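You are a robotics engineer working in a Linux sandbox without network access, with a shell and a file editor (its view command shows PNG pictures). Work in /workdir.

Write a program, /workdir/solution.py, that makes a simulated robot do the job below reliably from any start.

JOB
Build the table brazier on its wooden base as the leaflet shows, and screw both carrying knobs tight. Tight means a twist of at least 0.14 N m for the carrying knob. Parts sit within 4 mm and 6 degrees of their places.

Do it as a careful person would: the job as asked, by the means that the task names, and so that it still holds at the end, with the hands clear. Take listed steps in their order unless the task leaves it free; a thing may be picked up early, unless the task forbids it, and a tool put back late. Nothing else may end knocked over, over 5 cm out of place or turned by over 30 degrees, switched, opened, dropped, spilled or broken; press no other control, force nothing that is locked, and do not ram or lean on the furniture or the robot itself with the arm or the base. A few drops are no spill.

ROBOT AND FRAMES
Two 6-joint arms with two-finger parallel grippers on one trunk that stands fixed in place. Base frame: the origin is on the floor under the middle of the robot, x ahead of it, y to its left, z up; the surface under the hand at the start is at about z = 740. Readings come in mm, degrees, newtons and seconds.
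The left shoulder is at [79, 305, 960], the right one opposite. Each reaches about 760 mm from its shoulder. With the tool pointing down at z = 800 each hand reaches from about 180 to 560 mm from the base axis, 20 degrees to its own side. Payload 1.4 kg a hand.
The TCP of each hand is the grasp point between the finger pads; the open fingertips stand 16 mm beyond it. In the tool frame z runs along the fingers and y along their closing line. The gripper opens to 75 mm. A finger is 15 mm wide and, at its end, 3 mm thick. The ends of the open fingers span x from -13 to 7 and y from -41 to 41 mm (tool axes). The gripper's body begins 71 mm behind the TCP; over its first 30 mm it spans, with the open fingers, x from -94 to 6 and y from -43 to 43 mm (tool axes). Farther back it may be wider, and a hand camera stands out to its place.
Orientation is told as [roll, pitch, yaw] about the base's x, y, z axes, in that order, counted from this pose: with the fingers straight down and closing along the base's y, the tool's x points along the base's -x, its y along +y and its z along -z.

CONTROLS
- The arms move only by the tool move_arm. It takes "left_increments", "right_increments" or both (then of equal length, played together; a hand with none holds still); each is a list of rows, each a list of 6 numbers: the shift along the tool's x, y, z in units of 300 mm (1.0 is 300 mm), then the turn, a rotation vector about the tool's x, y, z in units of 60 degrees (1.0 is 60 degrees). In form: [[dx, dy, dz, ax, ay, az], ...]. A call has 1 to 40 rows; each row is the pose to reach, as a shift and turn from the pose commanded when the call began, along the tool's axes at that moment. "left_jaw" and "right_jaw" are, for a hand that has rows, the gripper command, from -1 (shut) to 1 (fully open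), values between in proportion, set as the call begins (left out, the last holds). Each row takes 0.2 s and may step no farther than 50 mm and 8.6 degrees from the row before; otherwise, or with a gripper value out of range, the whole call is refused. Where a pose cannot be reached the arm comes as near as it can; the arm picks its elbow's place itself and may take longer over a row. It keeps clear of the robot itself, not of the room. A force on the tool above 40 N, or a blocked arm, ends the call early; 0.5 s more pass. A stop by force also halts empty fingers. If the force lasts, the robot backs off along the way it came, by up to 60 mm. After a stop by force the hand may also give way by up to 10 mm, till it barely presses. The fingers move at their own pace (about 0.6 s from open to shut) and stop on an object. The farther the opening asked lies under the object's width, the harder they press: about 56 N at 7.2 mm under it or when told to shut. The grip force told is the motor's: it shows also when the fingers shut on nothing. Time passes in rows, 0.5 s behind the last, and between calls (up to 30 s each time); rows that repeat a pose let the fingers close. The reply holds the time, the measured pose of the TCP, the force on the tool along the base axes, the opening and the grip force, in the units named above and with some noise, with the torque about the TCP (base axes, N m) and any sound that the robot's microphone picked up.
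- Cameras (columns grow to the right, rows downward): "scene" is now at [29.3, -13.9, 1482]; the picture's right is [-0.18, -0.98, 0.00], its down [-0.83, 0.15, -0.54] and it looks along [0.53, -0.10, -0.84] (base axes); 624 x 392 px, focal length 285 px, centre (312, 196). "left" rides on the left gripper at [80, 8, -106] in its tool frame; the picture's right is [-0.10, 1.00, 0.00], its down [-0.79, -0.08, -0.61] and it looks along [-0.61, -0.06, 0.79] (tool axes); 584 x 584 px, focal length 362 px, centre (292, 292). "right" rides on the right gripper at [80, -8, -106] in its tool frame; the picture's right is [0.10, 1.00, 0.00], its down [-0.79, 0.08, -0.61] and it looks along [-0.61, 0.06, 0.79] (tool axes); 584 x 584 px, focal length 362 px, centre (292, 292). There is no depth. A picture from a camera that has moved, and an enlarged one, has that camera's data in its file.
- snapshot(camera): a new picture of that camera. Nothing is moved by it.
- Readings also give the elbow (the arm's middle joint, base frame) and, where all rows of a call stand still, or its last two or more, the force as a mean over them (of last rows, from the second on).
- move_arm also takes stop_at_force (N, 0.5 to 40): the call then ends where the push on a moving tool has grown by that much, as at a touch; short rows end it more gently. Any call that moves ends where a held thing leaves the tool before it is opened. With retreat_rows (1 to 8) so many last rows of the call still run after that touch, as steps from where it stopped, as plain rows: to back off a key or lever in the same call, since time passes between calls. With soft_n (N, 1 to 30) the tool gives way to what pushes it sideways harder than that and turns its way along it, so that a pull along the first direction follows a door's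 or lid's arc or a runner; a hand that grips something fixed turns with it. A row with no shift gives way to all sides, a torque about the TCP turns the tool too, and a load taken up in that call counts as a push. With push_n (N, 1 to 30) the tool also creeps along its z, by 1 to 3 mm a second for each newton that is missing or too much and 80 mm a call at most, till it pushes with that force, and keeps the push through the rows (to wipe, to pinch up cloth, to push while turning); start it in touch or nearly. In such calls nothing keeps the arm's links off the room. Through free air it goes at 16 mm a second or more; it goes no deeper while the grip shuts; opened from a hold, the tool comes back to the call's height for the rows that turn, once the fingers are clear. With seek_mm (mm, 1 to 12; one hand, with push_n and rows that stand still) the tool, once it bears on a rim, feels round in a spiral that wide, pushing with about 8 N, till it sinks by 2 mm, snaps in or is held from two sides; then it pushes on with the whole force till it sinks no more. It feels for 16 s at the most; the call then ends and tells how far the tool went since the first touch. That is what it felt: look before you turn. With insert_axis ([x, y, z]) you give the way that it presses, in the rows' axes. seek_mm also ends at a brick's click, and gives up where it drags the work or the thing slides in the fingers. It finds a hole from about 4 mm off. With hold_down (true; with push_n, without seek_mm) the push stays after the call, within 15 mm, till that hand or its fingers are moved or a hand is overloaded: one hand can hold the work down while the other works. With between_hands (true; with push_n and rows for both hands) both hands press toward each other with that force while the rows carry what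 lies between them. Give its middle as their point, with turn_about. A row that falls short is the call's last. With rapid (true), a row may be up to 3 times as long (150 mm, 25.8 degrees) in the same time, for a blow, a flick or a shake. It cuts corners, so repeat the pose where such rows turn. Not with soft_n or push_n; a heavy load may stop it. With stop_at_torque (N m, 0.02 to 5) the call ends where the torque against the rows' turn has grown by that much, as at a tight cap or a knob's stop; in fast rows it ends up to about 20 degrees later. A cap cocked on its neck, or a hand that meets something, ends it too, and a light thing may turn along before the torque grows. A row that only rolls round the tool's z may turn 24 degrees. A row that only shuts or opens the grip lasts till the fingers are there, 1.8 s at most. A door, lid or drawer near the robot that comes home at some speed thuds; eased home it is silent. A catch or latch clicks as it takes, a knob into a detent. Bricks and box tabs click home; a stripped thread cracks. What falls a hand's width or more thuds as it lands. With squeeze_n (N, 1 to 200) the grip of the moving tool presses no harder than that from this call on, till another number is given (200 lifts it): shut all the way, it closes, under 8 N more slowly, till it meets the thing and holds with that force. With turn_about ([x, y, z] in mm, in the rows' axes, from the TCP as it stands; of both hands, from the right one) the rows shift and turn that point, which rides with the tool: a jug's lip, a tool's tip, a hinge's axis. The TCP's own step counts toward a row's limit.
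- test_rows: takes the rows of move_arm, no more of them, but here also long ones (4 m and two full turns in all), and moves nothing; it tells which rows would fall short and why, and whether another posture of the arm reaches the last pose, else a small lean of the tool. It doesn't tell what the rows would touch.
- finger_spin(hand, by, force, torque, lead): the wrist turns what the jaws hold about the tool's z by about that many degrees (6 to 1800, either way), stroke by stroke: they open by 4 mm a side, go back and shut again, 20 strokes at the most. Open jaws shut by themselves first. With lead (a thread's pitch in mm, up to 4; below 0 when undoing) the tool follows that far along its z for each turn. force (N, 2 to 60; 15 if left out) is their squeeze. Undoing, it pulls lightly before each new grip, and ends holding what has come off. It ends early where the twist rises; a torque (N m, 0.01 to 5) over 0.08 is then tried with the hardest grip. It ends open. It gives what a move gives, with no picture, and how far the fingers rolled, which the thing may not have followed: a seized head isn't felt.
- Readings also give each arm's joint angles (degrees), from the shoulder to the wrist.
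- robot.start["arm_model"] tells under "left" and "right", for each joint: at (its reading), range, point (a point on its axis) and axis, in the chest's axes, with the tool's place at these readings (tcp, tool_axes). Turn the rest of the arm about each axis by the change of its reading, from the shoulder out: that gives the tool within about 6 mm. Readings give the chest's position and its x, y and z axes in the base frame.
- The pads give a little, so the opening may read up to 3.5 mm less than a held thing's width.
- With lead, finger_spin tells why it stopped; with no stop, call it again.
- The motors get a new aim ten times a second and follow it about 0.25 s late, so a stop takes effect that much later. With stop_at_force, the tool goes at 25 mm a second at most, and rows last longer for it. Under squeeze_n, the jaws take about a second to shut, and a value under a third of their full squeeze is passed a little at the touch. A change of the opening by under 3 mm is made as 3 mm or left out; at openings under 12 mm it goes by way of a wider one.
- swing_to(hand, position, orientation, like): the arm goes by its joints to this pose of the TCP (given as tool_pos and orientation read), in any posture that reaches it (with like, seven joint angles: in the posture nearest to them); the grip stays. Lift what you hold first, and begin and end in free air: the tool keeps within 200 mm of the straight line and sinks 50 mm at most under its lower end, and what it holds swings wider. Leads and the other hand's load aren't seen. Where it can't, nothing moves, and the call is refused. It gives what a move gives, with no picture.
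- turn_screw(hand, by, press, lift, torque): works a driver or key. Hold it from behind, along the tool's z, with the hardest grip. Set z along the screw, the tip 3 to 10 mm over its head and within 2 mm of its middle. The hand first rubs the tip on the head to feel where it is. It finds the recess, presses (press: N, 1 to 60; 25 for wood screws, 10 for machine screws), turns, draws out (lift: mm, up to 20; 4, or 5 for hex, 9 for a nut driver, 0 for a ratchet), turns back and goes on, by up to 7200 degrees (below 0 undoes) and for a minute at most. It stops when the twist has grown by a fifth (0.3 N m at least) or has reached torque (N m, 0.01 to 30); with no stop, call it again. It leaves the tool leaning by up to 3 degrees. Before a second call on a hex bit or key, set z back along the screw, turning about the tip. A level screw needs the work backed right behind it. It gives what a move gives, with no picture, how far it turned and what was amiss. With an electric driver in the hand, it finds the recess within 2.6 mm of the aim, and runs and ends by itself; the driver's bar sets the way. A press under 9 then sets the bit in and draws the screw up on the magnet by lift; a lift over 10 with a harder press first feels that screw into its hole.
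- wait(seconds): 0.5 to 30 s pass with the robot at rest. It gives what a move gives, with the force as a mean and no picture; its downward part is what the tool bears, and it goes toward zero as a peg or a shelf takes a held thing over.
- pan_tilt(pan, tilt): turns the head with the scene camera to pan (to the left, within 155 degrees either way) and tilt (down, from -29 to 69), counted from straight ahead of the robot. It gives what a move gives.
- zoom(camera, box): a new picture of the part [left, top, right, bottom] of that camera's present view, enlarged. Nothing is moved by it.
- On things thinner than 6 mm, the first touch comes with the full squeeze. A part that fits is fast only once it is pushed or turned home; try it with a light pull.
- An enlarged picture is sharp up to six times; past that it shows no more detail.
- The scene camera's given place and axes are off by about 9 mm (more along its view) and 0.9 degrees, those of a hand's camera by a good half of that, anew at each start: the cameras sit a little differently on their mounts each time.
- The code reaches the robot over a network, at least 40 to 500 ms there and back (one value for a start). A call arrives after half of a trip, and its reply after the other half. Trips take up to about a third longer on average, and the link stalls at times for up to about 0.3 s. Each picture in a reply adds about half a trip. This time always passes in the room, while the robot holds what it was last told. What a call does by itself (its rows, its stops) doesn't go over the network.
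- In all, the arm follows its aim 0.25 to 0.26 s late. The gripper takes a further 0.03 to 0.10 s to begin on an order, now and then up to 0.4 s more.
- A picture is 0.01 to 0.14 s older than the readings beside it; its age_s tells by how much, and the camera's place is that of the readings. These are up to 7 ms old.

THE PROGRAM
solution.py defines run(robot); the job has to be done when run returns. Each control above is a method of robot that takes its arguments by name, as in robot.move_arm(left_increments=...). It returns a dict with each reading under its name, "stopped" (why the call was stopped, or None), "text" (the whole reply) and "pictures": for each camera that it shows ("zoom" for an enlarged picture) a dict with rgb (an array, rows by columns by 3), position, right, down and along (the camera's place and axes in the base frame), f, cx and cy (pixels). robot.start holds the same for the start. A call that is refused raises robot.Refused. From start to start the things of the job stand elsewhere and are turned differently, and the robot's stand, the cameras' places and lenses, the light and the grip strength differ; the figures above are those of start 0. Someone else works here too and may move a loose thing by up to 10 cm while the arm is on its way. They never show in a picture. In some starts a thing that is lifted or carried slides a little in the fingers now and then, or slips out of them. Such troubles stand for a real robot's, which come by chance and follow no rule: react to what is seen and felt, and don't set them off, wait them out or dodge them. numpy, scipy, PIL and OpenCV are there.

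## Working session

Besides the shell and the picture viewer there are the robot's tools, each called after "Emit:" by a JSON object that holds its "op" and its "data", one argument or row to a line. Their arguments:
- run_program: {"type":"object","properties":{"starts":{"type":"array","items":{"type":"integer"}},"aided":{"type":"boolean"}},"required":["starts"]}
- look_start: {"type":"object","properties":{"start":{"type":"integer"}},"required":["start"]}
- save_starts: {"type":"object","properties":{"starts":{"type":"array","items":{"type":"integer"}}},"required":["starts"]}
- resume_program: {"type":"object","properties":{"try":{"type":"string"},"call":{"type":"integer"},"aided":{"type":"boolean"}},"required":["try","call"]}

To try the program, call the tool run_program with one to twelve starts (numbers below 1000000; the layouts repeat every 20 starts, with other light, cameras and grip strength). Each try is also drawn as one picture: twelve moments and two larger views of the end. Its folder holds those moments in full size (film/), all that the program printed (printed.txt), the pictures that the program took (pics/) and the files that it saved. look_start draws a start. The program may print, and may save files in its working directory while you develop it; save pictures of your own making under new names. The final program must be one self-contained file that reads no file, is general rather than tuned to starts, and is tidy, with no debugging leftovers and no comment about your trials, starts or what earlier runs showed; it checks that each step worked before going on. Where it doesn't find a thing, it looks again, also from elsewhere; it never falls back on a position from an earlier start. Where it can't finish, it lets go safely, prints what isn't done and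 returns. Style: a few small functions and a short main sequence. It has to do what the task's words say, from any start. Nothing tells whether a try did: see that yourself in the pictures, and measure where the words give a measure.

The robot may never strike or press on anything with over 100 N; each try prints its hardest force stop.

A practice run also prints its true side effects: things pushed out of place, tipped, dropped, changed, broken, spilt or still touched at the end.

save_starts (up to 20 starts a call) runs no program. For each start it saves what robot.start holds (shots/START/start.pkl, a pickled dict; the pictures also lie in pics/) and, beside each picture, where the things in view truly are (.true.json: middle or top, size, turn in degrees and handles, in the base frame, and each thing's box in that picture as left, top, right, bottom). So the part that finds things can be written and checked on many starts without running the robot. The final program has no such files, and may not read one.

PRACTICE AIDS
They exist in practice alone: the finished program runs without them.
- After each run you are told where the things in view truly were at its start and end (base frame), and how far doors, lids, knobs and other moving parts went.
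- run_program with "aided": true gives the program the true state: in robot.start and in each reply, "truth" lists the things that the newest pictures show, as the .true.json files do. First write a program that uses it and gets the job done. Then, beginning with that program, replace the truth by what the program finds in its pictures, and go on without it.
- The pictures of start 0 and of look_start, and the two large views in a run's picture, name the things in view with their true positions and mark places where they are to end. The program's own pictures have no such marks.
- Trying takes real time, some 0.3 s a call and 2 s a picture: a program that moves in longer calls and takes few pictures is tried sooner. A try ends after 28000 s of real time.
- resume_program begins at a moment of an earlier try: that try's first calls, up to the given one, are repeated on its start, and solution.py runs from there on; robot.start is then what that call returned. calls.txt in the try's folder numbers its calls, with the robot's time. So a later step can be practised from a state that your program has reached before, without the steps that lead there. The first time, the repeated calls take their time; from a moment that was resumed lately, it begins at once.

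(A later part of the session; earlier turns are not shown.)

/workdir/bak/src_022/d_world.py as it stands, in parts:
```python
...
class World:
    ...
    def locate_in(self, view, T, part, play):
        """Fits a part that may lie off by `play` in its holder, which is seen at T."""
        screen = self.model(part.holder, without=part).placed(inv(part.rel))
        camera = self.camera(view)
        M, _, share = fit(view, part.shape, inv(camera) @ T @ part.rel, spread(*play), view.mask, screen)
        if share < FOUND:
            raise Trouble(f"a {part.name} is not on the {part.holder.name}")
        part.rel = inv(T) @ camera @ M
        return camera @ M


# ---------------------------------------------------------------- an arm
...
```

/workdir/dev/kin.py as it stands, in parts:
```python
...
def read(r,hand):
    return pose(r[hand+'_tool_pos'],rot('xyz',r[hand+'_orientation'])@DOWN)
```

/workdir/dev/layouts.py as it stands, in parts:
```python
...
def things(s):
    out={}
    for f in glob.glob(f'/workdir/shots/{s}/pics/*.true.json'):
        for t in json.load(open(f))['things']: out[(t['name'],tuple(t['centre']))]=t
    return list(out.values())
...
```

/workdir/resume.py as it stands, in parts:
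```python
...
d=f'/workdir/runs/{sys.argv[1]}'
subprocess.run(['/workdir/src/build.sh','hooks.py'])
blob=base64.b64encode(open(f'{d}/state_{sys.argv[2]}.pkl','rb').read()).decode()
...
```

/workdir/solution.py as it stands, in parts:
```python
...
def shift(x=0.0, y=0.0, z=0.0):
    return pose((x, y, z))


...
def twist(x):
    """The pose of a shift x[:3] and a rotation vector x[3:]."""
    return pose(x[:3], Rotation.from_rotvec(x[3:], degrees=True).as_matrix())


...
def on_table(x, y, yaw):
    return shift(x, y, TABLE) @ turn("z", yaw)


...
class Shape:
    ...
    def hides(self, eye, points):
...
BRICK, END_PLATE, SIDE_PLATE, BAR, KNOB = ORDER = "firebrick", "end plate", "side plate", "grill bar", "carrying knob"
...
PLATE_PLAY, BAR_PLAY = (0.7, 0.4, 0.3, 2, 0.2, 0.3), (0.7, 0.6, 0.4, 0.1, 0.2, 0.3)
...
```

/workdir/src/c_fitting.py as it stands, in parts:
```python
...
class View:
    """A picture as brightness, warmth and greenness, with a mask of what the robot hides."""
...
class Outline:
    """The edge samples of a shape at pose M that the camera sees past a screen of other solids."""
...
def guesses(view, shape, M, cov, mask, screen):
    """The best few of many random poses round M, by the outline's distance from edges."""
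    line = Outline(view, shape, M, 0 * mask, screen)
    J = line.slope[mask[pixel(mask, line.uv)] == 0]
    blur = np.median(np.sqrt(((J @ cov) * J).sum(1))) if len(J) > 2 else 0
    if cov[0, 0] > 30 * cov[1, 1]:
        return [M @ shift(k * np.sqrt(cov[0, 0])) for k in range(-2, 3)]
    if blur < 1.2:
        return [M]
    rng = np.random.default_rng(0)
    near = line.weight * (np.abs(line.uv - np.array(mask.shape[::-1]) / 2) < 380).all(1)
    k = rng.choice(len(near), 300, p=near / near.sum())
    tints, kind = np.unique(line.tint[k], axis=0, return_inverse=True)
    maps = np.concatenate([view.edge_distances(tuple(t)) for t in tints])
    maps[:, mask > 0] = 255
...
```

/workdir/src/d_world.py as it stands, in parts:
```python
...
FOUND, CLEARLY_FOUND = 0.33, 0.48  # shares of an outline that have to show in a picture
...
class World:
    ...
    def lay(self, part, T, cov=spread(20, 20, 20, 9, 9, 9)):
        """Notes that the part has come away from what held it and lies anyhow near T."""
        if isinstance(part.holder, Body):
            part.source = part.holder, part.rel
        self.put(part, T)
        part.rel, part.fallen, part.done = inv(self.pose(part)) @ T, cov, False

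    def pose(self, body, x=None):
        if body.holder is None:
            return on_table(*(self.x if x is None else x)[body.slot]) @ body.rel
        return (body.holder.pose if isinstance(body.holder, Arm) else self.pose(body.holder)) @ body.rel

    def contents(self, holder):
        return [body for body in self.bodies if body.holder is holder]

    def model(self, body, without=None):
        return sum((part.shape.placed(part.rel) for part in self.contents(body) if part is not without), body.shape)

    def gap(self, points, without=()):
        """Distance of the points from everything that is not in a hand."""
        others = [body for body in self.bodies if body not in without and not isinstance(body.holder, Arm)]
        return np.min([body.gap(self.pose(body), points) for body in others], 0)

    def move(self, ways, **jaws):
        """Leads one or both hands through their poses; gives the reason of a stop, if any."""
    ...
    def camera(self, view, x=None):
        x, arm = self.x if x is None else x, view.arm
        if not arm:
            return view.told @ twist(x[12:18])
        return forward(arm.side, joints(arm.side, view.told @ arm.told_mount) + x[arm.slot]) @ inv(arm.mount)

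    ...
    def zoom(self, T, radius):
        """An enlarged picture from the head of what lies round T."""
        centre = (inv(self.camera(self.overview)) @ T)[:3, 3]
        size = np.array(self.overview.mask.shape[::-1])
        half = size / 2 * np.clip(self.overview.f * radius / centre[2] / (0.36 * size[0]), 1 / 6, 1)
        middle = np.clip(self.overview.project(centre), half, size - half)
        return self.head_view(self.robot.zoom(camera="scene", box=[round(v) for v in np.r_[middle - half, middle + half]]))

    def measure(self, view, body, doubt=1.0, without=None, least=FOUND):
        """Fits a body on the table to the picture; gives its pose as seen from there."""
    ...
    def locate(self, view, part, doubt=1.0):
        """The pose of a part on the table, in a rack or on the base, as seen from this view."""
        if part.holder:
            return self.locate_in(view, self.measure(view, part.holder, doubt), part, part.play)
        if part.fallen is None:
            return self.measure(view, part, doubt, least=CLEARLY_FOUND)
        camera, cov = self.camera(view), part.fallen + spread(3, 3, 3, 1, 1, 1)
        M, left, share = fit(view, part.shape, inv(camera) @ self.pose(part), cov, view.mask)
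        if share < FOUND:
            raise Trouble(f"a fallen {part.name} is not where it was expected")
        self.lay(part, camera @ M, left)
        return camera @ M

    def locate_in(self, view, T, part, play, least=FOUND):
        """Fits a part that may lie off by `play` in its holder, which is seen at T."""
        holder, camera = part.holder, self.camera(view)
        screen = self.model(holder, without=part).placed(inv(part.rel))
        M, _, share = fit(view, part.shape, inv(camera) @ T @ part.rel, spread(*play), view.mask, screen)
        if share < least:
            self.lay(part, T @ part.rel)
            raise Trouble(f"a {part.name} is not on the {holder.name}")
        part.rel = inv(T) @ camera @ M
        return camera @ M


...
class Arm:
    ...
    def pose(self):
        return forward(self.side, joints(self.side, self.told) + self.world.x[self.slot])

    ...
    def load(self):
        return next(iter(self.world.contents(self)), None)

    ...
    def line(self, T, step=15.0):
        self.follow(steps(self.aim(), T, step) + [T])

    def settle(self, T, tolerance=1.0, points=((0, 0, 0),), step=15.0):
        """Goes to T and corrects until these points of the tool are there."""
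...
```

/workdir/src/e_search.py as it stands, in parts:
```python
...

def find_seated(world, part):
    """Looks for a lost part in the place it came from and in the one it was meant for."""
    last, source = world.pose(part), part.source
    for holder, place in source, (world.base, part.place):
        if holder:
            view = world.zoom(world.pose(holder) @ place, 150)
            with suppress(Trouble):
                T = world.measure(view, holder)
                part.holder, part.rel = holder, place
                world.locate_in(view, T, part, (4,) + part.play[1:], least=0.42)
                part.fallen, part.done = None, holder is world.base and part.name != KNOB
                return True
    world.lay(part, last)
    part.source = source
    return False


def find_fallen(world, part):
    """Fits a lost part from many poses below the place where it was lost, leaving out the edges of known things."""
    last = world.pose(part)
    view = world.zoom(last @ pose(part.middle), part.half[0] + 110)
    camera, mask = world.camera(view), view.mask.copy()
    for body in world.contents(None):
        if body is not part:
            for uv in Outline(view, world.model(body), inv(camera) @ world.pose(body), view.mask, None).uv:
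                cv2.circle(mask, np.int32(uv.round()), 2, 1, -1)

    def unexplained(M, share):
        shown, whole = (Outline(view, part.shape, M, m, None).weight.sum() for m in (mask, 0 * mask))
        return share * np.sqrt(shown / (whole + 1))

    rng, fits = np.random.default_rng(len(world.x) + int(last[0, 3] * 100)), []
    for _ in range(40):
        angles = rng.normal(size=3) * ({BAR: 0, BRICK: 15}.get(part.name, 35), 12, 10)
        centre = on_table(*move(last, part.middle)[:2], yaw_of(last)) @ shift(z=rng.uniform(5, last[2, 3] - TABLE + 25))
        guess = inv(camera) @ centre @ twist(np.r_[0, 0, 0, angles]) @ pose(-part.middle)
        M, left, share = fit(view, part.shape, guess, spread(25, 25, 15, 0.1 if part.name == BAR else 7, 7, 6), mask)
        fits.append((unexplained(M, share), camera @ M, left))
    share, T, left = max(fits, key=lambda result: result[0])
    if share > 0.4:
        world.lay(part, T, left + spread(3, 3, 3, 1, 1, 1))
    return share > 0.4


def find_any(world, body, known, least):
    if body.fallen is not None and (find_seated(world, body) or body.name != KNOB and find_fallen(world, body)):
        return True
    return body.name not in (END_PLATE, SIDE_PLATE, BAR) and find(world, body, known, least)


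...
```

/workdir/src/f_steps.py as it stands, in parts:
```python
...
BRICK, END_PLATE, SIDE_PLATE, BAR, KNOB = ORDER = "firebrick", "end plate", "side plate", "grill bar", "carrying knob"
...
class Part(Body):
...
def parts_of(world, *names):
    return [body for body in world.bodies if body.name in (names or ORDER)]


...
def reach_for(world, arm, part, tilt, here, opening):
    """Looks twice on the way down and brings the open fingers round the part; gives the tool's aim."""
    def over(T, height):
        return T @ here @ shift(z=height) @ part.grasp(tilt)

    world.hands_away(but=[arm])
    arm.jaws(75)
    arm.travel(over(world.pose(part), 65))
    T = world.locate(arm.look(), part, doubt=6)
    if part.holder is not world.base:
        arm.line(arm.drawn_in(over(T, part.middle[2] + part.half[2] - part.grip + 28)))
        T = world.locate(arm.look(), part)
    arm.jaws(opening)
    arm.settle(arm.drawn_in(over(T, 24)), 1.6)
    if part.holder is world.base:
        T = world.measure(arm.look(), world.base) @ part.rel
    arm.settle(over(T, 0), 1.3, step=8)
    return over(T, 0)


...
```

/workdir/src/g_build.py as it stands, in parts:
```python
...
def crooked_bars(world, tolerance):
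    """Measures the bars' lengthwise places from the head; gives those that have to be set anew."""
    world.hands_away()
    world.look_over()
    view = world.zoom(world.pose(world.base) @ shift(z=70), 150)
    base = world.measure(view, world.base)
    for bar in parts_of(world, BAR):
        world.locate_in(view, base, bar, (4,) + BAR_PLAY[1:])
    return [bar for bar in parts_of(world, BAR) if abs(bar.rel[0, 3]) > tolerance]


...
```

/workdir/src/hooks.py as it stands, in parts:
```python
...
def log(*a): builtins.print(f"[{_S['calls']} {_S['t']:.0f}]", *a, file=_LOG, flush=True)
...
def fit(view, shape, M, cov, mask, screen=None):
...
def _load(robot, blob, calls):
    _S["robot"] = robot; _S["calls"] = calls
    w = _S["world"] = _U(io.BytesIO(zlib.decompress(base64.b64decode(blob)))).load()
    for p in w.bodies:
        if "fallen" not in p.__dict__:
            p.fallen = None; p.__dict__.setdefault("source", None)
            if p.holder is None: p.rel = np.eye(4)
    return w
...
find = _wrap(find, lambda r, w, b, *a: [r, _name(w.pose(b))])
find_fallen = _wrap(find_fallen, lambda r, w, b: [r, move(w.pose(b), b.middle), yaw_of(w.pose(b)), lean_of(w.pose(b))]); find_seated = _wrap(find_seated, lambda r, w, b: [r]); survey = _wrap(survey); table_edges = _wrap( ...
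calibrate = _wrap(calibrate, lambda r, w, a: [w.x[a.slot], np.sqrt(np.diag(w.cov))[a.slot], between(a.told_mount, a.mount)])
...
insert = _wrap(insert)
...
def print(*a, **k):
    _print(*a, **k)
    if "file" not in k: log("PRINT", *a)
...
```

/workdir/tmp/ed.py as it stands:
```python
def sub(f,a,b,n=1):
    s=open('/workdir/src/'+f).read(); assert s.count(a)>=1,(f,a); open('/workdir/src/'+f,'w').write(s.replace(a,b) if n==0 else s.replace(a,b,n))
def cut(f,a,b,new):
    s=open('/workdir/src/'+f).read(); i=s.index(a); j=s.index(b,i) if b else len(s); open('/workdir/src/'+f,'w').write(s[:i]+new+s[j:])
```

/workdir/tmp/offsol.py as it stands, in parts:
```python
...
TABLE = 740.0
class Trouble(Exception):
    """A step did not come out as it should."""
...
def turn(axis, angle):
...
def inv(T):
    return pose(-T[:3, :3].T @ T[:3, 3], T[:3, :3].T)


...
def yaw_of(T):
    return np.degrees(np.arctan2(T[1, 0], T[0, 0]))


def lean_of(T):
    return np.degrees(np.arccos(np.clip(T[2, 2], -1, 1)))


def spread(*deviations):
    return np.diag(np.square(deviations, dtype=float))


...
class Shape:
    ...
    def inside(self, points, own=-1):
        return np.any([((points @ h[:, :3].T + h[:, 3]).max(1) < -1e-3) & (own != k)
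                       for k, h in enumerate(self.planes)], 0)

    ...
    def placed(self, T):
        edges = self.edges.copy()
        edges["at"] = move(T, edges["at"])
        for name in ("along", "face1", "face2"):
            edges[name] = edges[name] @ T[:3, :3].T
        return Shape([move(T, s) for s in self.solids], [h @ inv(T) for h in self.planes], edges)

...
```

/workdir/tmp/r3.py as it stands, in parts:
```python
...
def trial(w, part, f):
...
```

```bash
cd /workdir; awk '/DROPPED grill bar 0.3/{f=1} f' runs/029_start52/log.txt | grep -v "TRUE\|settle" | cut -c1-150 | head -90
```

```text
[505 875] DROPPED grill bar 0.3 of 42 rows at [ 500.1 -269.6  886. ]
[505 875] CHECKPOINT trial 505
[505 875] free_hands 
[513 889] survey 
[515 890] find  base  0.5
[516 890]    fit 30 n=67 share 0.66 w 3427 d [ 1.  -2.7  2.  -0.3 -0.1  0.1] sd [0.1 0.1 0.2 0.1 0.1 0. ] 1.3s
[516 890]   -> find True [371.  31. 740. -88.]
[516 890] find  plate rack  0.5
[517 890]    fit 31 n=17 share 0.66 w 876 d [-0.2  0.1 -1.4  0.1 -0.2 -0. ] sd [0.3 0.2 0.4 0.1 0.1 0.1] 0.5s
[517 890]   -> find True [ 536.  330.  740. -111.]
[517 890] find  bar rack  0.5
[518 890]    fit 32 n=7 share 0.68 w 1149 d [-1.3  3.7 -0.6  0.2  0.1  0.3] sd [0.2 0.3 0.4 0.1 0.1 0.1] 0.6s
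[518 890]   -> find True [ 553. -363.  740.  -83.]
[518 890] find_seated  grill bar
[519 890]    fit 33 n=7 share 0.68 w 1112 d [ 0.1  0.1 -0.5  0.2  0.1 -0. ] sd [0.2 0.3 0.4 0.1 0.1 0.1] 0.5s
[519 890]    fit 34 n=1 share 0.15 w 161 d [ 2.8 -0.1 -0.  -0.  -0.   0. ] sd [0.9 0.3 0.4 0.1 0.2 0.2] 0.1s
[520 890]    fit 35 n=67 share 0.64 w 2736 d [-0.  -0.3  1.9 -0.3 -0.1  0. ] sd [0.1 0.2 0.2 0.1 0.1 0. ] 1.1s
[520 890]    fit 36 n=1 share 0.43 w 168 d [-0.1  1.8  0.5 -0.  -0.   0. ] sd [3.  0.3 0.4 0.1 0.2 0.2] 0.1s
[520 890]   -> find_seated True
[520 890] find  carrying knob  0.5
[521 890]    fit 37 n=2 share 0.66 w 256 d [-0.2 -0.2  0.4 -0.  -0.  -0. ] sd [0.4 0.6 0.9 0.1 0.1 0.1] 0.4s
[521 890]    fit 38 n=2 share 0.33 w 250 d [ 6.2 10.2  1.  -0.  -0.  -0. ] sd [0.4 0.7 1.  0.1 0.1 0.1] 0.3s
[521 890]    fit 39 n=2 share 0.66 w 256 d [-0.   0.   0.2 -0.  -0.  -0.2] sd [0.3 0.4 0.6 0.1 0.1 2.7] 0.3s
[521 890]   -> find True [335. 485. 740.  -0.]
[521 890] find  carrying knob  0.5
[522 890]    fit 40 n=2 share 0.64 w 252 d [-0.1  0.2  0.6  0.  -0.  -0. ] sd [0.3 0.6 0.9 0.1 0.1 0.1] 0.4s
[522 890]    fit 41 n=2 share 0.28 w 244 d [ 1.1 -1.7  0.1  0.   0.   0. ] sd [0.4 0.6 1.  0.1 0.1 0.1] 0.3s
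[522 890]    fit 42 n=2 share 0.64 w 252 d [-0.  -0.   0.2  0.   0.  -0.4] sd [0.2 0.4 0.6 0.1 0.1 2.6] 0.3s
[522 890]   -> find True [ 278. -455.  740.   -1.]
[522 890] RECOVERED 0
[522 890] pick  right grill bar 0 [ 0.  0.  0. -0.]
[525 909]    fit 43 n=7 share 0.56 w 824 d [-1.2 -1.8 -0.7 -0.4  0.5 -0.1] sd [0.1 0.1 0.2 0.1 0.1 0. ] 0.5s
[525 909]    fit 44 n=1 share 0.62 w 140 d [ 0.1  0.2 -0.  -0.  -0.  -0. ] sd [0.7 0.1 0.4 0.1 0.2 0.1] 0.0s
[527 911]    fit 45 n=7 share 0.57 w 759 d [-1.3 -0.9 -0.7 -0.2  0.1  0.1] sd [0.1 0.1 0.1 0.1 0.1 0. ] 0.7s
[527 911]    fit 46 n=1 share 0.63 w 135 d [-0.   0.1 -0.1 -0.   0.  -0. ] sd [0.7 0.1 0.4 0.1 0.2 0.1] 0.3s
[534 922]   -> pick 9.3 [-0.5  0.  -2.6  0.   0.2  0. ]
[536 928] DROPPED grill bar 0.55 of 35 rows at [ 485.4 -146.1  886.7]
[536 928] CHECKPOINT trial 536
[536 928] free_hands 
[545 945] survey 
[547 946] find  base  0.5
[548 946]    fit 47 n=68 share 0.64 w 3522 d [ 0.1  0.2  1.5 -0.2 -0.1 -0. ] sd [0.1 0.1 0.2 0.1 0.1 0. ] 1.4s
[548 946]   -> find True [371.  31. 740. -88.]
[548 946] find  plate rack  0.5
[549 946]    fit 48 n=17 share 0.66 w 876 d [-0.1  0.1 -1.3  0.1 -0.2 -0. ] sd [0.3 0.2 0.4 0.1 0.1 0.1] 0.5s
[549 946]   -> find True [ 536.  330.  740. -111.]
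[549 946] find  bar rack  0.5
[550 946]    fit 49 n=6 share 0.67 w 1008 d [ 1.   2.  -0.4  0.2  0.1  0.1] sd [0.2 0.3 0.4 0.1 0.1 0.1] 0.5s
[550 946]   -> find True [ 554. -363.  740.  -83.]
[550 946] find_seated  grill bar
[551 946]    fit 50 n=6 share 0.68 w 1008 d [ 0.   0.  -0.4  0.2  0.1  0. ] sd [0.2 0.3 0.4 0.1 0.1 0.1] 0.5s
[551 946]    fit 51 n=1 share 0.16 w 161 d [-1.3 -0.2 -0.1 -0.  -0.   0. ] sd [1.1 0.3 0.4 0.1 0.2 0.2] 0.1s
[552 946]    fit 52 n=68 share 0.62 w 3139 d [-0.1 -0.   1.3 -0.3 -0.1  0. ] sd [0.1 0.1 0.2 0.1 0.1 0. ] 1.2s
[552 946]    fit 53 n=1 share 0.20 w 168 d [ 0.7 -0.  -0.  -0.   0.  -0.1] sd [1.3 0.3 0.4 0.1 0.2 0.2] 0.1s
[552 946]   -> find_seated False
[552 946] find_fallen  grill bar
[553 946]    fit 54 n=1 share 0.73 w 119 d [-24.  -16.5 -15.9  -0.1  -1.8 -27.1] sd [ 9.5  2.2 12.4  0.1  1.7  0.4] 0.3s
[553 946]    fit 55 n=1 share 0.73 w 103 d [-19.3 -34.   -3.3  -0.   -1.8 -27.1] sd [12.   1.4 12.1  0.1  2.4  0.4] 0.3s
[553 946]    fit 56 n=1 share 0.73 w 118 d [ -1.  -37.5   4.9  -0.   -9.3 -15.9] sd [ 8.8  2.4 12.8  0.1  1.8  0.4] 0.3s
[553 946]    fit 57 n=1 share 0.61 w 119 d [-40.  -25.   -7.3   0.   -3.2 -12.6] sd [ 4.2  5.  14.   0.1  6.3  2.3] 0.3s
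[553 946]    fit 58 n=1 share 0.70 w 119 d [-37.   -9.2 -25.5  -0.    5.5 -14.9] sd [10.6  2.4 12.1  0.1  1.6  0.4] 0.3s
[553 946]    fit 59 n=1 share 0.28 w 105 d [ -2.7 103.3 -24.4   0.    8.5   5.9] sd [ 6.6  7.  12.2  0.1  3.   1.7] 0.2s
[553 946]    fit 60 n=1 share 0.64 w 117 d [ -4.9 -45.9  -1.3  -0.5 -12.7 -28.9] sd [ 1.4  4.2 11.1  0.1  4.8  1.9] 0.3s
[553 946]    fit 61 n=1 share 0.74 w 118 d [ -6.6 -38.1  -2.   -0.   -0.8 -24.6] sd [ 7.8  2.9 12.7  0.1  1.9  0.5] 0.3s
[553 946]    fit 62 n=1 share 0.72 w 120 d [-28.4 -13.2 -20.5  -0.   -2.4 -18. ] sd [10.1  2.1 12.2  0.1  1.6  0.4] 0.2s
[553 946]    fit 63 n=1 share 0.68 w 40 d [ 11.6  69.7 -30.3  -0.2  24.2  -2.1] sd [23.   8.8  3.2  0.1  1.3  3.7] 0.2s
[553 946]    fit 64 n=1 share 0.74 w 120 d [ -5.1 -32.4  -6.   -0.    2.6  -8.2] sd [ 8.5  2.9 12.5  0.1  1.8  0.5] 0.2s
[553 946]    fit 65 n=1 share 0.51 w 131 d [-25.5 -11.5 -14.7  -0.   -3.2 -10.4] sd [ 4.   3.7 13.4  0.1  5.1  1.5] 0.3s
[553 946]    fit 66 n=1 share 0.75 w 117 d [-12.6 -32.7 -12.2   0.    9.7 -23.8] sd [ 8.2  3.2 12.6  0.1  1.8  0.5] 0.3s
[553 946]    fit 67 n=1 share 0.75 w 116 d [ -1.4 -36.   -8.5   0.    8.9  -9.6] sd [ 8.1  3.3 12.7  0.1  1.8  0.5] 0.2s
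[553 946]    fit 68 n=1 share 0.26 w 94 d [ 19.2  93.3 -11.1   0.   -0.1  -0.6] sd [ 5.5  4.9 13.2  0.1  4.1  1.6] 0.2s
[553 946]    fit 69 n=1 share 0.75 w 117 d [ -3.3 -36.   -8.7  -0.    8.3 -13. ] sd [ 8.1  3.2 12.7  0.1  1.9  0.5] 0.2s
[553 946]    fit 70 n=1 share 0.74 w 120 d [ -9.8 -31.3  -8.9  -0.    5.4 -15.4] sd [ 8.4  2.9 12.5  0.1  1.8  0.5] 0.2s
[553 946]    fit 71 n=1 share 0.52 w 129 d [-25.2  -8.9 -16.5  -0.1  -6.6 -18.7] sd [ 4.3  3.6 13.2  0.1  4.7  1.3] 0.2s
[553 946]    fit 72 n=1 share 0.72 w 120 d [-25.3 -14.9 -18.3  -0.1  -4.4 -21.6] sd [ 9.8  2.1 12.3  0.1  1.6  0.4] 0.2s
[553 946]    fit 73 n=1 share 0.66 w 123 d [-47.3  12.8 -30.2  -0.    8.8 -33.3] sd [10.5  2.2 12.2  0.1  1.6  0.4] 0.2s
[553 946]    fit 74 n=1 share 0.74 w 116 d [ 11.2 -39.2  -5.5  -0.   10.5  -1.4] sd [ 7.5  3.5 12.8  0.1  1.9  0.6] 0.2s
[553 946]    fit 75 n=1 share 0.70 w 120 d [-35.  -14.6 -23.9  -0.    8.2  -9. ] sd [10.5  2.7 12.1  0.1  1.6  0.4] 0.2s
[553 946]    fit 76 n=1 share 0.60 w 120 d [-66.8  20.5 -26.9  -0.2  -1.4 -31.1] sd [10.4  3.7 13.3  0.1  6.2  1.8] 0.3s
[553 946]    fit 77 n=1 share 0.61 w 120 d [-39.6 -26.8  -6.1   0.   -1.6  -9.5] sd [ 3.9  4.9 14.   0.1  6.4  2.2] 0.2s
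[553 946]    fit 78 n=1 share 0.36 w 145 d [-26.8   3.  -13.7   0.   -5.5 -12. ] sd [ 4.2  3.7 12.4  0.1  4.   1.2] 0.3s
[553 946]    fit 79 n=1 share 0.42 w 143 d [-35.2   4.1 -19.2  -0.3  -8.  -15.7] sd [ 3.9  3.5 12.8  0.1  4.2  1.2] 0.3s
[553 946]    fit 80 n=1 share 0.64 w 121 d [-50.9   6.9 -35.1  -0.    6.8 -20.1] sd [11.6  2.  11.8  0.1  1.5  0.3] 0.2s
[553 946]    fit 81 n=1 share 0.71 w 117 d [-23.4 -18.5 -17.8  -0.    1.5 -10.6] sd [10.6  2.4 12.3  0.1  1.6  0.4] 0.3s
[553 946]    fit 82 n=1 share 0.65 w 97 d [  2.4 -20.  -17.8  -0.1   4.5 -23.9] sd [16.1  0.7  9.8  0.1  1.3  0.2] 0.3s
[553 946]    fit 83 n=1 share 0.71 w 120 d [-24.2 -24.3 -18.3   0.    6.3   4.6] sd [10.4  2.9 12.2  0.1  1.6  0.5] 0.3s
[553 946]    fit 84 n=1 share 0.64 w 123 d [-50.5  13.  -34.6  -0.    8.5 -26.5] sd [11.7  1.9 11.8  0.1  1.5  0.3] 0.2s
[553 946]    fit 85 n=1 share 0.52 w 128 d [-16.6 -17.3 -10.3   0.   -3.3 -11.1] sd [ 2.5  4.1 13.4  0.1  5.5  1.7] 0.3s
[553 946]    fit 86 n=1 share 0.74 w 120 d [-16.7 -24.6 -10.5  -0.   -2.9 -15.3] sd [ 9.2  2.4 12.5  0.1  1.7  0.4] 0.3s
[553 946]    fit 87 n=1 share 0.51 w 128 d [-18.2 -15.  -12.7  -0.3 -10.8 -23.5] sd [ 1.3  4.4 12.1  0.1  5.3  2. ] 0.2s
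```

```bash
cd /workdir; awk '/-> find_fallen True \[481/{f=1} f' runs/029_start52/log.txt | grep -v "TRUE" | awk '/find_fallen  grill/{s=1} /-> find_fallen/{s=0} !s' | grep -v "find  \|-> find True\|n=2 \|n=68\|n=17\|n=6 " | cut -c1-170 | head -50
```

```text
(no output)
```

```bash
cd /workdir; awk '/-> find_fallen True/{f=1} f' runs/029_start52/log.txt | grep -v "TRUE" | awk '/find_fallen  grill/{s=1} /-> find_fallen/{s=0} !s' | grep -v "find  \|-> find True\|n=2 \|n=68\|n=17\|n=6 " | cut -c1-170 | head -44
```

```text
[553 946]   -> find_fallen True [ 481.  -145.1  754.6] 3.0302227864645017 2.137430627251365
[555 946] CHECKPOINT grill bar 555
[555 946] mount  grill bar
[555 946] pick  right grill bar 0 [ 0.  0.  0. -0.]
[558 975]    fit 100 n=1 share 0.60 w 147 d [  8.8  -1.2 -13.3  -0.   -1.4   0.7] sd [4.3 0.2 4.5 1.4 1.4 0.1] 0.4s
[560 977]    fit 101 n=1 share 0.63 w 139 d [ 2.5 -0.5 -0.9 -0.  -0.1 -0.1] sd [4.2 0.2 2.7 1.7 1.3 0.1] 0.3s
[563 981]    settle 2 err [0.1 0.2 1.3 0.1 0.  0. ] bias [-0.4 -0.6  1.6 -0.  -0.2  0.1] q [19. 65. 37. 77. -0. 15.]
[572 990]    settle 9 err [-0.2  1.4 -5.1 -0.1  0.1 -0.1] bias [ 8.8 -5.1 14.   1.3  2.1 -0. ] q [19. 67. 39. 73. -0. 15.]
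[576 996] STOP stopped in row 1 (right hand): the held thing left the tool; the commanded pose is now the measured one
[576 996]   TROUBLE in pick the right arm stopped: stopped in row 1 (right hand): the held thing left the tool; the commanded pose is now the measured one
[576 996]   TROUBLE in mount the right arm stopped: stopped in row 1 (right hand): the held thing left the tool; the commanded pose is now the measured one
[576 996] SETBACK the right arm stopped: stopped in row 1 (right hand): the held thing left the tool; the commanded pose is now the measured one
[576 996] CHECKPOINT trial 576
[576 996] free_hands 
[584 1010] survey 
[589 1012] find_seated  grill bar
[590 1012]    fit 106 n=1 share 0.15 w 161 d [ 0.6 -0.1 -0.  -0.   0.   0. ] sd [1.4 0.3 0.4 0.1 0.2 0.2] 0.1s
[591 1012]    fit 108 n=1 share 0.20 w 168 d [-4.1 -0.  -0.  -0.   0.  -0.1] sd [0.9 0.3 0.4 0.1 0.2 0.2] 0.1s
[591 1012]   -> find_seated False
[592 1012]   -> find_fallen True [ 487.6 -148.6  741. ] 3.3259002033683465 0.28260705550012866
[594 1012] CHECKPOINT grill bar 594
[594 1012] mount  grill bar
[594 1012] pick  right grill bar 0 [ 0.  0.  0. -0.]
[597 1039]    fit 155 n=1 share 0.61 w 143 d [ 3.2  2.2 -3.2 -0.  -0.5  0.1] sd [4.1 0.3 4.1 1.4 1.4 0.2] 0.3s
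[599 1041]    fit 156 n=1 share 0.60 w 138 d [ 1.1  1.  -1.7 -0.   0.8  0.2] sd [4.3 0.2 2.7 1.7 1.3 0.1] 0.3s
[602 1045]    settle 2 err [ 0.4 -1.3  1.4  0.1  0.2  0.2] bias [ 2.1  0.6  2.1  0.1  0.2 -0.1] q [19. 65. 38. 76. -1. 15.]
[611 1053]   TROUBLE in pick something is in the way of the right hand
[611 1053]   TROUBLE in mount something is in the way of the right hand
[611 1053] SETBACK something is in the way of the right hand
[611 1053] CHECKPOINT trial 611
[611 1053] free_hands 
[619 1069] survey 
[624 1070] find_seated  grill bar
[625 1070]    fit 161 n=1 share 0.15 w 161 d [-0.4 -0.1 -0.  -0.  -0.   0. ] sd [2.1 0.3 0.4 0.1 0.2 0.2] 0.1s
[626 1070]    fit 163 n=1 share 0.18 w 168 d [ 0.9 -0.1 -0.  -0.   0.  -0. ] sd [1.  0.3 0.4 0.1 0.2 0.2] 0.1s
[626 1070]   -> find_seated False
[627 1070]   -> find_fallen True [ 492.7 -150.4  732.1] 3.73298009299585 1.3366882554145594
[629 1070] CHECKPOINT grill bar 629
[629 1070] mount  grill bar
[629 1070]   TROUBLE in mount a grill bar is out of reach
[629 1070] SETBACK a grill bar is out of reach
[629 1070] Traceback (most recent call last):
  File "solution.py", line 1706, in run
    try: RESUME(_load(robot, BLOB, CALLS)) if "RESUME" in globals() else _run(robot)
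```

```bash
cd /workdir; python - <<'E'
import sys; sys.path.insert(0,'tmp')
from ed import *
cut('d_world.py','        camera, cov = self.camera(view), part.fallen','    def locate_in','''        camera = self.camera(view)
        M, _, share = fit(view, part.shape, inv(camera) @ self.pose(part), part.fallen, view.mask)
        if share < FOUND:
            raise Trouble(f"a fallen {part.name} is not where it was expected")
        self.lay(part, camera @ M, part.fallen)
        return camera @ M

''')
cut('e_search.py','def find_seated','def find_fallen','''def find_seated(world, part):
    """Looks for a lost part in the place it came from and in the one it was meant for, if it was lost there."""
    last, source = world.pose(part), part.source
    for holder, place in source, (world.base, part.place):
        if holder and norm((world.pose(holder) @ place - last)[:2, 3]) < 45:
            view = world.zoom(world.pose(holder) @ place, 150)
            with suppress(Trouble):
                T = world.measure(view, holder)
                part.holder, part.rel = holder, place
                world.locate_in(view, T, part, (4,) + part.play[1:], least=0.45)
                part.fallen, part.done = None, holder is world.base and part.name != KNOB
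                return True
    world.lay(part, last)
    part.source = source
    return False


def at_rest(world, bar, T, eye):
    """A picture leaves a bar's distance and slant open: gives the lowest pose that looks like T and lies in nothing else."""
    ends = move(T, [(-120, 0, 0), (120, 0, 0)])
    others = [world.model(body).placed(world.pose(body)) for body in world.contents(None) if body is not bar]
    heights = [[z for z in TABLE + np.arange(5, 150, 2) if abs(z - end[2]) < 40] for end in ends]
    options = [ends + (eye - ends) * np.c_[(z - ends[:, 2]) / (eye - ends)[:, 2]] for z in product(*heights)]
    for a, b in sorted(options, key=lambda pair: pair[:, 2].sum() + abs(norm(pair[1] - pair[0]) - 240)):
        if not any(shape.inside(np.linspace(a, b, 100) - (0, 0, 3.5)).any() for shape in others):
            x, y, z = b - a
            return pose((a + b) / 2) @ turn("z", np.degrees(np.arctan2(y, x))) @ turn("y", -np.degrees(np.arctan2(z, np.hypot(x, y))))
    return T


''')
sub('e_search.py','''    if share > 0.4:
        world.lay(part, T, left + spread(3, 3, 3, 1, 1, 1))
''','''    if share > 0.4 and part.name == BAR:
        world.lay(part, at_rest(world, part, T, camera[:3, 3]), spread(0.5, 4, 0.5, 0.1, 0.2, 2))
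    elif share > 0.4:
        world.lay(part, T, left + spread(4, 4, 4, 1.5, 1.5, 1.5))
''')
sub('f_steps.py','''    arm.settle(over(T, 0), 1.3, step=8)
    return over(T, 0)
''','''    if part.fallen is None:
        arm.settle(over(T, 0), 1.3, step=8)
    else:  # what it lies on may stop the fingers
        arm.settle(over(T, 7), 1.3, step=8)
        arm.line(over(T, -2), 4)
    return over(T, 0)
''')
sub('hooks.py','yaw_of(w.pose(b)), lean_of(w.pose(b))]','round(yaw_of(w.pose(b))), round(lean_of(w.pose(b)))]')
E
sed -i 's/ | awk .!s\[substr($0,index($0,"\]"))\]++. / | awk '"'"'!\/TRUE\/ || !s[substr($0,index($0,"]"))]++'"'"' /' tl.sh; cat tl.sh
cp tmp/drop.py tmp/r3.py; cat >> tmp/r3.py <<'E'

def RESUME(w):
    B = parts_of(w, BAR)
    for part, f in ((B[0], 0.55), (B[1], 0.3), (B[2], 0.8), (B[3], 0.15), (B[4], 1.0)):
        trial(w, part, f)
E
python resume.py 022_start52 432 tmp/r3.py
```

```text
#!/bin/sh
R=${1:-$(ls /workdir/runs | tail -1)}; echo $R
grep "DROP\|TRUE\|TEXT\|STOP\|Error\|> find_\|RECOV\|SETBACK\|> pick\|> mount\|> lower\|Trouble" /workdir/runs/$R/log.txt | awk '!/TRUE/ || !s[substr($0,index($0,"]"))]++' | sed -E 's/ +/ /g; s/\[ /[/g; s/([0-9]\.[0-9])[0-9]+/\1/g' | cut -c1-140
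022_start52 194888
```

Emit:
{"op": "resume_program", "data": {
  "try": "022_start52",
  "call": 432,
  "aided": true
}}

```text
start 52: the program ran to its end; ended at 1134 s after 203 calls; force stops 0; side effects: none; picture: runs/030_start52/film.png
truly, at the start (base frame, mm): brazier base middle [519.0, -24.0, 763.0], turned -91.0 degrees; firebrick middle [335.0, 277.0, 751.0], turned 107.0 degrees; firebrick middle [328.0, 116.0, 751.0], turned -120.0 degrees; firebrick middle [315.0, -229.0, 751.0], turned 110.0 degrees; firebrick middle [363.0, -403.0, 751.0], turned -51.0 degrees; notched end plate middle [475.0, 358.0, 792.0], turned -111.0 degrees; side plate middle [561.0, 326.0, 781.0], turned -111.0 degrees; notched end plate middle [518.0, 342.0, 792.0], turned -111.0 degrees; side plate middle [604.0, 310.0, 781.0], turned -111.0 degrees; grill bar middle [459.0, -368.0, 767.0], turned -83.0 degrees; grill bar middle [499.0, -363.0, 767.0], turned -83.0 degrees; grill bar middle [538.0, -358.0, 767.0], turned -83.0 degrees; grill bar middle [578.0, -353.0, 767.0], turned -83.0 degrees; grill bar middle [618.0, -348.0, 767.0], turned -83.0 degrees; grill bar middle [658.0, -343.0, 767.0], turned -83.0 degrees; carrying knob middle [349.0, -47.0, 758.0], turned 32.0 degrees
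truly, at the end (base frame, mm): brazier base middle [373.0, 36.0, 763.0], turned -88.0 degrees; firebrick middle [405.0, 89.0, 775.0], turned 92.0 degrees; firebrick middle [336.0, 86.0, 775.0], turned -88.0 degrees; firebrick middle [409.0, -15.0, 775.0], turned -87.0 degrees; firebrick middle [341.0, -16.0, 775.0], turned 92.0 degrees; notched end plate middle [378.0, -71.0, 806.0], turned -178.0 degrees; side plate middle [447.0, 38.0, 805.0], turned 92.0 degrees; notched end plate middle [369.0, 141.0, 806.0], turned 2.0 degrees; side plate middle [300.0, 33.0, 805.0], turned -88.0 degrees; grill bar middle [432.0, 35.0, 846.0], turned 92.0 degrees; grill bar middle [407.0, 46.0, 846.0], turned 92.0 degrees; grill bar middle [481.0, 15.0, 802.0], turned 70.0 degrees; grill bar middle [578.0, -353.0, 767.0], turned -83.0 degrees; grill bar middle [618.0, -348.0, 767.0], turned -83.0 degrees; grill bar middle [658.0, -343.0, 767.0], turned -83.0 degrees; carrying knob middle [331.0, 488.0, 758.0], turned 33.0 degrees
Traceback (most recent call last):
  File "solution.py", line 1725, in run
    try: RESUME(_load(robot, BLOB, CALLS)) if "RESUME" in globals() else _run(robot)
         ~~~~~~^^^^^^^^^^^^^^^^^^^^^^^^^^^
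  File "solution.py", line 1763, in RESUME
    trial(w, part, f)
    ~~~~~^^^^^^^^^^^^
  File "solution.py", line 1758, in trial
    raise Trouble("gave up")
<run_path>.Trouble: gave up
```

```bash
cd /workdir; ./tl.sh
```

```text
030_start52
[445 769] -> pick 9.3 [-0.8 0. -2.1 0. 16.1 0. ]
[447 776] DROPPED grill bar 0.5 of 47 rows at [475.5 -176.7 884.7]
[455 789] TRUE grill bar [478.0, -170.0, 745.0] 4.0 9
[455 789] TRUE grill bar [499.0, -363.0, 767.0] -83.0 9
[455 789] TRUE grill bar [538.0, -358.0, 767.0] -83.0 9
[455 789] TRUE grill bar [578.0, -353.0, 767.0] -83.0 9
[455 789] TRUE grill bar [618.0, -348.0, 767.0] -83.0 9
[455 789] TRUE grill bar [658.0, -343.0, 767.0] -83.0 9
[460 791] -> find_seated False
[461 791] -> find_fallen True [473.3 -177.7 745. ] 3 0
[477 830] -> pick 8.9 [-3.5 0. -11. 0. 16.3 0. ]
[490 851] -> lower 1.0 [-1.2 -0. 1. 0.2 0.1 0.1] aim [0. 57.5]
[495 858] -> mount [-0.1 -0.1 -0.1 -0. 0. 0. ]
[495 858] RECOVERED 0
[509 885] -> pick 9.3 [-0.1 0. -0.3 0. 8.2 0. ]
[511 890] TEXT heard: thud
[511 890] DROPPED grill bar 0.3 of 42 rows at [496.9 -268.8 885.4]
[519 904] TRUE grill bar [432.0, 35.0, 846.0] 92.0 11
[519 904] TRUE grill bar [490.0, -271.0, 768.0] -43.0 136
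[519 904] TRUE grill bar [538.0, -358.0, 767.0] -83.0 11
[519 904] TRUE grill bar [578.0, -353.0, 767.0] -83.0 10
[519 904] TRUE grill bar [657.0, -343.0, 767.0] -83.0 9
[524 905] -> find_seated False
[525 905] -> find_fallen True [477.4 -271. 765. ] -44 9
[540 946] -> pick 9.3 [-1.6 0. -7.6 0. 8.2 0. ]
[557 972] -> lower -0.5 [-0.4 0.3 -0.5 0.3 0.1 -0.1] aim [0. 34.5]
[562 979] -> mount [0. 0.7 -0.1 -0. -0. -0.1]
[562 979] RECOVERED 0
[575 1003] -> pick 9.5 [0.4 0. -1.2 0. -0.1 0. ]
[577 1010] DROPPED grill bar 0.8 of 36 rows at [434. -48. 882.1]
[586 1028] TRUE grill bar [407.0, 46.0, 846.0] 92.0 146
[586 1028] TRUE grill bar [435.0, -43.0, 856.0] 52.0 11
[586 1028] TRUE grill bar [578.0, -353.0, 767.0] -83.0 11
[586 1028] TRUE grill bar [618.0, -348.0, 767.0] -83.0 10
[586 1028] TRUE grill bar [658.0, -343.0, 767.0] -83.0 11
[591 1029] -> find_seated False
[592 1029] -> find_fallen True [485. -63.6 765. ] 52 0
[597 1052] SETBACK a fallen grill bar is not where it was expected
[610 1069] -> find_seated False
[611 1069] -> find_fallen True [501. -45.2 763. ] 51 2
[616 1091] SETBACK a fallen grill bar is not where it was expected
[629 1107] -> find_seated False
[630 1107] -> find_fallen True [525.4 -20.6 756. ] 48 6
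[635 1134] SETBACK a fallen grill bar is not where it was expected
 raise Trouble("gave up")
<run_path>.Trouble: gave up
```

```bash
cd /workdir; ls dev; sed -n 1,30p dev/inhand.py; grep -n -B12 -A1 "> crooked_bars" runs/022_start54/log.txt | cut -c1-150 | head -16; grep -n CHECK runs/022_start54/log.txt | tail -7; ls runs/022_start54/pics | grep zoom.png | tail -4
```

```text
bundle.py
cal.pkl
dry.py
dryshow.py
e1.py
e2.py
e3.py
e4.py
e5.py
exp.py
fing.pkl
fit.py
inhand.py
kin.py
layouts.pkl
layouts.py
models.py
off.py
shares.py
stats.py
t1.py
t10.py
t11.py
t12.py
t13.py
t14.py
t15.py
t2.py
t3.py
t4.py
t5.py
t6.py
t7.py
t8.py
t9.py
vis.py
import re,glob,sys,numpy as np
np.set_printoptions(precision=1,suppress=True,linewidth=160)
D={}
for f in sorted(sum((glob.glob(f'runs/{r}_*/log.txt') for r in sys.argv[1:]),[])):
    L=open(f).read().split('\n'); part=None; held=False; lastcall=None
    for i,l in enumerate(L):
        m=re.search(r'\] pick +\w+ (\w+ ?\w*?) -?\d',l)
        if m: part=m.group(1)
        if '-> pick' in l: held=True; n=0
        if held and (('-> lower' in l and not any('settle' in x for x in L[i+1:i+2])) or 'TROUBLE' in l or 'CHECKPOINT' in l or '] pick' in l or '] slide' in l): held=False
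        m=re.search(r'\[(\d+) \d+\] +fit (\d+) n=(\d+) share (\S+) w (\d+) d \[([^]]*)\]',l)
        if held and m and m.group(1)!=lastcall:
            lastcall=m.group(1); d=np.array(m.group(6).split(),float); n+=1
            D.setdefault(part,[]).append((f.split('/')[1],m.group(2),n,float(m.group(4)),d))
for p,v in D.items():
    d=np.array([x[4] for x in v]); print(p,len(v),'sd',d.std(0),'share min',np.percentile([x[3] for x in v],[0,2,50]))
    for x in v:
        if np.abs(x[4][:3]).max()>2.8 or np.abs(x[4][3:]).max()>1.6 or x[3]<0.4: print('   ',*x)
446-[661 1238]   -> lower -0.1 [-1.1  0.1 -0.1  0.2  0.6  0. ] aim [  0.  -57.5]
447-[666 1245]    fit 188 n=72 share 0.48 w 1905 d [-1.7  0.   3.2  0.   0.7  0. ] sd [0.2 0.1 0.1 0.1 0.1 0. ] 1.1s
448-[666 1245]    fit 189 n=1 share 0.70 w 124 d [ 0.   0.7  0.   0.   0.  -0.2] sd [0.7 0.1 0.4 0.1 0.2 0.1] 0.2s
449-[666 1245]   -> mount [ 0.   0.7  0.   0.   0.  -0.2]
450-[666 1245] crooked_bars 
451-[670 1255]    fit 190 n=72 share 0.59 w 3361 d [ 1.9 -4.6  2.5 -0.3 -0.2 -0. ] sd [0.1 0.1 0.2 0.  0.1 0. ] 1.2s
452-[670 1255]    fit 191 n=1 share 0.61 w 167 d [-1.1 -0.8  0.2  0.  -0.1 -0.5] sd [0.6 0.3 0.4 0.1 0.2 0.2] 0.1s
453-[670 1255]    fit 192 n=1 share 0.54 w 168 d [-0.6  0.1 -0.1  0.  -0.  -0.2] sd [0.6 0.3 0.4 0.1 0.2 0.2] 0.1s
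454-[670 1255]    fit 193 n=1 share 0.55 w 168 d [-0.7 -0.4 -0.   0.  -0.  -0.1] sd [0.6 0.2 0.4 0.1 0.2 0.1] 0.1s
455-[670 1255]    fit 194 n=1 share 0.50 w 168 d [ 1.8 -0.3 -0.   0.  -0.  -0. ] sd [0.6 0.2 0.4 0.1 0.2 0.1] 0.1s
456-[670 1255]    fit 195 n=1 share 0.58 w 168 d [-2.  -0.1 -0.1  0.  -0.  -0. ] sd [0.6 0.2 0.4 0.1 0.2 0.1] 0.1s
457-[670 1255]    fit 196 n=1 share 0.56 w 167 d [-4.5 -0.2 -0.   0.   0.   0. ] sd [0.6 0.2 0.4 0.1 0.2 0.1] 0.1s
458:[670 1255]   -> crooked_bars 1 [[1.2, 0.7, 0.7, -1.8, 2.0, 4.5], [0.8, 0.0, 0.2, 0.5, -0.4, -0.5], [0.1, -0.3, -0.1, -0.1, -0.2, -0.0]]
459-[670 1255] CHECKPOINT grill bar 670
--
476-[688 1292]   -> lower 0.8 [-0.1  0.2  0.8  0.  -0.3  0. ] aim [  0.  -57.5]
595:[885 1634] CHECKPOINT carrying knob 885
628:[928 1710] CHECKPOINT tighten 928
733:[1114 2038] CHECKPOINT grill bar 1114
763:[1142 2093] CHECKPOINT grill bar 1142
793:[1169 2146] CHECKPOINT return_racks 1169
801:[1182 2172] CHECKPOINT recover 1182
803:[1188 2186] CHECKPOINT return_racks 1188
1207_zoom.png
1234_zoom.png
727_zoom.png
754_zoom.png
```

```bash
cd /workdir; python - <<'E'
import sys; sys.path.insert(0,'tmp')
from ed import *
sub('c_fitting.py','''        return [M @ shift(k * np.sqrt(cov[0, 0])) for k in range(-2, 3)]''','''        return [M @ shift(x) for x in np.linspace(-2.4, 2.4, 13) * np.sqrt(cov[0, 0])]''')
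sub('g_build.py','(4,) + BAR_PLAY[1:]','(10,) + BAR_PLAY[1:]')
sub('e_search.py','(4,) + part.play[1:]','(10,) + part.play[1:]')
cut('e_search.py','def find_fallen','def find_any','''def find_fallen(world, part):
    """Fits a lost part from many poses below the place where it was lost, leaving out the edges of known things."""
    last = world.pose(part)
    view = world.zoom(last @ pose(part.middle), part.half[0] + 110)
    camera, mask, others = world.camera(view), view.mask.copy(), world.scene(without=part)
    for uv in Outline(view, others, inv(camera), view.mask, None).uv:
        cv2.circle(mask, np.int32(uv.round()), 2, 1, -1)

    def evidence(M, share):
        shown = Outline(view, part.shape, M, mask, others.placed(inv(camera @ M))).weight.sum()
        return share * np.sqrt(shown / (Outline(view, part.shape, M, 0 * mask, None).weight.sum() + 1))

    rng, fits = np.random.default_rng(int(abs(last[0, 3]) * 100)), []
    for _ in range(40):
        angles = rng.normal(size=3) * ({BAR: 0, BRICK: 15}.get(part.name, 35), 12, 10)
        centre = on_table(*move(last, part.middle)[:2], yaw_of(last)) @ shift(z=rng.uniform(5, last[2, 3] - TABLE + 25))
        guess = inv(camera) @ centre @ twist(np.r_[0, 0, 0, angles]) @ pose(-part.middle)
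        M, left, share = fit(view, part.shape, guess, spread(25, 25, 15, 0.1 if part.name == BAR else 7, 7, 6), mask)
        fits.append((evidence(M, share), camera @ M, left))
    share, T, left = max(fits, key=lambda result: result[0] * np.sqrt(700 / norm((result[1] - camera)[:3, 3])))
    if share > 0.4 and part.name == BAR:
        world.lay(part, at_rest(T, others, camera[:3, 3]), spread(0.5, 4, 0.5, 0.1, 0.2, 2))
    elif share > 0.4:
        world.lay(part, T, left + spread(4, 4, 4, 1.5, 1.5, 1.5))
    return share > 0.4


''')
cut('e_search.py','def at_rest','def find_fallen','''def at_rest(T, others, eye):
    """A picture leaves a bar's distance and slant open: gives the lowest pose that looks like T and lies in nothing else."""
    ends = move(T, [(-120, 0, 0), (120, 0, 0)])
    heights = [[z for z in TABLE + np.arange(5, 150, 2) if abs(z - end[2]) < 40] for end in ends]
    options = [ends + (eye - ends) * np.c_[(z - ends[:, 2]) / (eye - ends)[:, 2]] for z in product(*heights)]
    hidden = others.hides(eye, np.linspace(*ends, 100)).mean()
    for a, b in sorted(options, key=lambda pair: pair[:, 2].sum() + abs(norm(pair[1] - pair[0]) - 240)):
        axis, (x, y, z) = np.linspace(a, b, 100), b - a
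        if not others.inside(axis - (0, 0, 3.5)).any() and others.hides(eye, axis).mean() < hidden + 0.15:
            yaw, slant = np.degrees([np.arctan2(y, x), np.arctan2(z, np.hypot(x, y))])
            return pose((a + b) / 2) @ turn("z", yaw) @ turn("y", -slant)
    return T


''')
sub('d_world.py','''    def gap(self, points, without=()):
        """Distance of the points from everything''','''    def scene(self, without):
        shapes = [self.model(body).placed(self.pose(body)) for body in self.contents(None) if body is not without]
        return sum(shapes[1:], shapes[0])

    def gap(self, points, without=()):
        """Distance of the points from everything''')
E
src/build.sh hooks.py; cat > dev/load.py <<'E'
import sys,os,json,glob,base64,re,numpy as np
from PIL import Image
os.makedirs('/tmp/o',exist_ok=True); os.chdir('/tmp/o'); sys.path.insert(0,'/workdir')
import solution as S
S.SAVE=False
def state(run,call): return S._load(None,base64.b64encode(open(f'/workdir/runs/{run}/state_{call}.pkl','rb').read()),call)
def pic(f):
    p=json.load(open(f[:-4]+'.json')); p['rgb']=np.array(Image.open(f).convert('RGB')); return p
def pics(run,kind): return sorted(glob.glob(f'/workdir/runs/{run}/pics/*_{kind}.png'),key=lambda f:int(os.path.basename(f).split('_')[0]))
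def checkpoints(run,tag): return [int(m) for m in re.findall(rf'CHECKPOINT {tag} (\d+)',open(f'/workdir/runs/{run}/log.txt').read())]
E
cat > dev/t16.py <<'E'
from load import *
for n in (54,58,59,60,61,62,64):
    run=f'022_start{n}'; c=checkpoints(run,'return_racks')[0]; w=state(run,c)
    v=S.View(pic(pics(run,'zoom')[-1])); base=w.measure(v,w.base); out=[]
    for bar in S.parts_of(w,S.BAR):
        r0=bar.rel; e=[]
        for off in (0,-9,13,-20):
            bar.rel=S.shift(off)@r0; bar.holder=w.base
            try: w.locate_in(v,base,bar,(10,)+S.BAR_PLAY[1:]); e.append(bar.rel[0,3]-r0[0,3])
            except S.Trouble: e.append(99)
        bar.rel=r0; bar.holder=w.base; out.append(e)
    print(n,np.array(out).T.round(1).tolist())
E
cd dev; python t16.py
```

```text
54 [[0.1, -0.0, -0.0, -0.0, -0.0, -0.0], [-0.2, -0.1, -0.1, -0.0, -0.1, -0.1], [0.2, -0.0, 0.1, 0.0, 0.1, 0.0], [-0.3, -0.1, -0.2, -0.1, -0.1, -0.1]]
58 [[0.2, 0.0, -0.0, 0.0, -0.0, 0.0], [0.0, -0.1, -0.1, -0.0, -0.0, -0.2], [0.4, 0.0, 0.1, 0.1, 0.1, 0.2], [-0.4, -0.2, -0.2, -0.1, -0.1, -19.0]]
59 [[0.0, -0.2, 0.0, 0.0, 0.0, -0.4], [-0.3, -0.4, -0.0, -0.0, -0.0, -0.1], [0.1, 0.5, 0.1, 0.1, 0.1, 0.1], [-0.1, -0.5, -0.1, -0.1, -0.1, -0.3]]
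60 [[0.3, -0.0, 0.1, -0.0, -0.0, 0.1], [-0.2, -0.1, -0.1, -0.1, -0.1, -0.0], [0.1, 0.2, 0.0, 0.1, 0.1, 0.2], [-0.3, -0.3, -0.4, -0.4, -0.1, -0.3]]
61 [[0.2, 0.0, -0.0, -0.0, 0.0, -0.1], [-0.1, -0.0, -0.1, -0.0, -0.0, -0.0], [0.1, 0.1, 0.1, 0.1, 0.1, 0.1], [-0.2, -29.6, -0.1, -0.1, -0.1, -0.1]]
62 [[-0.0, -0.0, -0.1, 0.1, 0.0, 0.3], [-0.2, -0.1, -0.7, 0.0, -0.2, 0.1], [0.2, 0.0, 0.1, 0.1, 0.3, 0.5], [-0.2, -0.1, -1.2, -0.2, -0.3, -0.2]]
64 [[-0.0, -0.0, -0.0, -0.0, -0.0, -0.0], [-0.1, -0.1, -0.1, -0.1, -0.1, -0.1], [0.1, 0.1, 0.1, 0.1, 0.1, 0.1], [-0.2, -0.2, -0.3, -0.1, -0.1, -0.1]]
```

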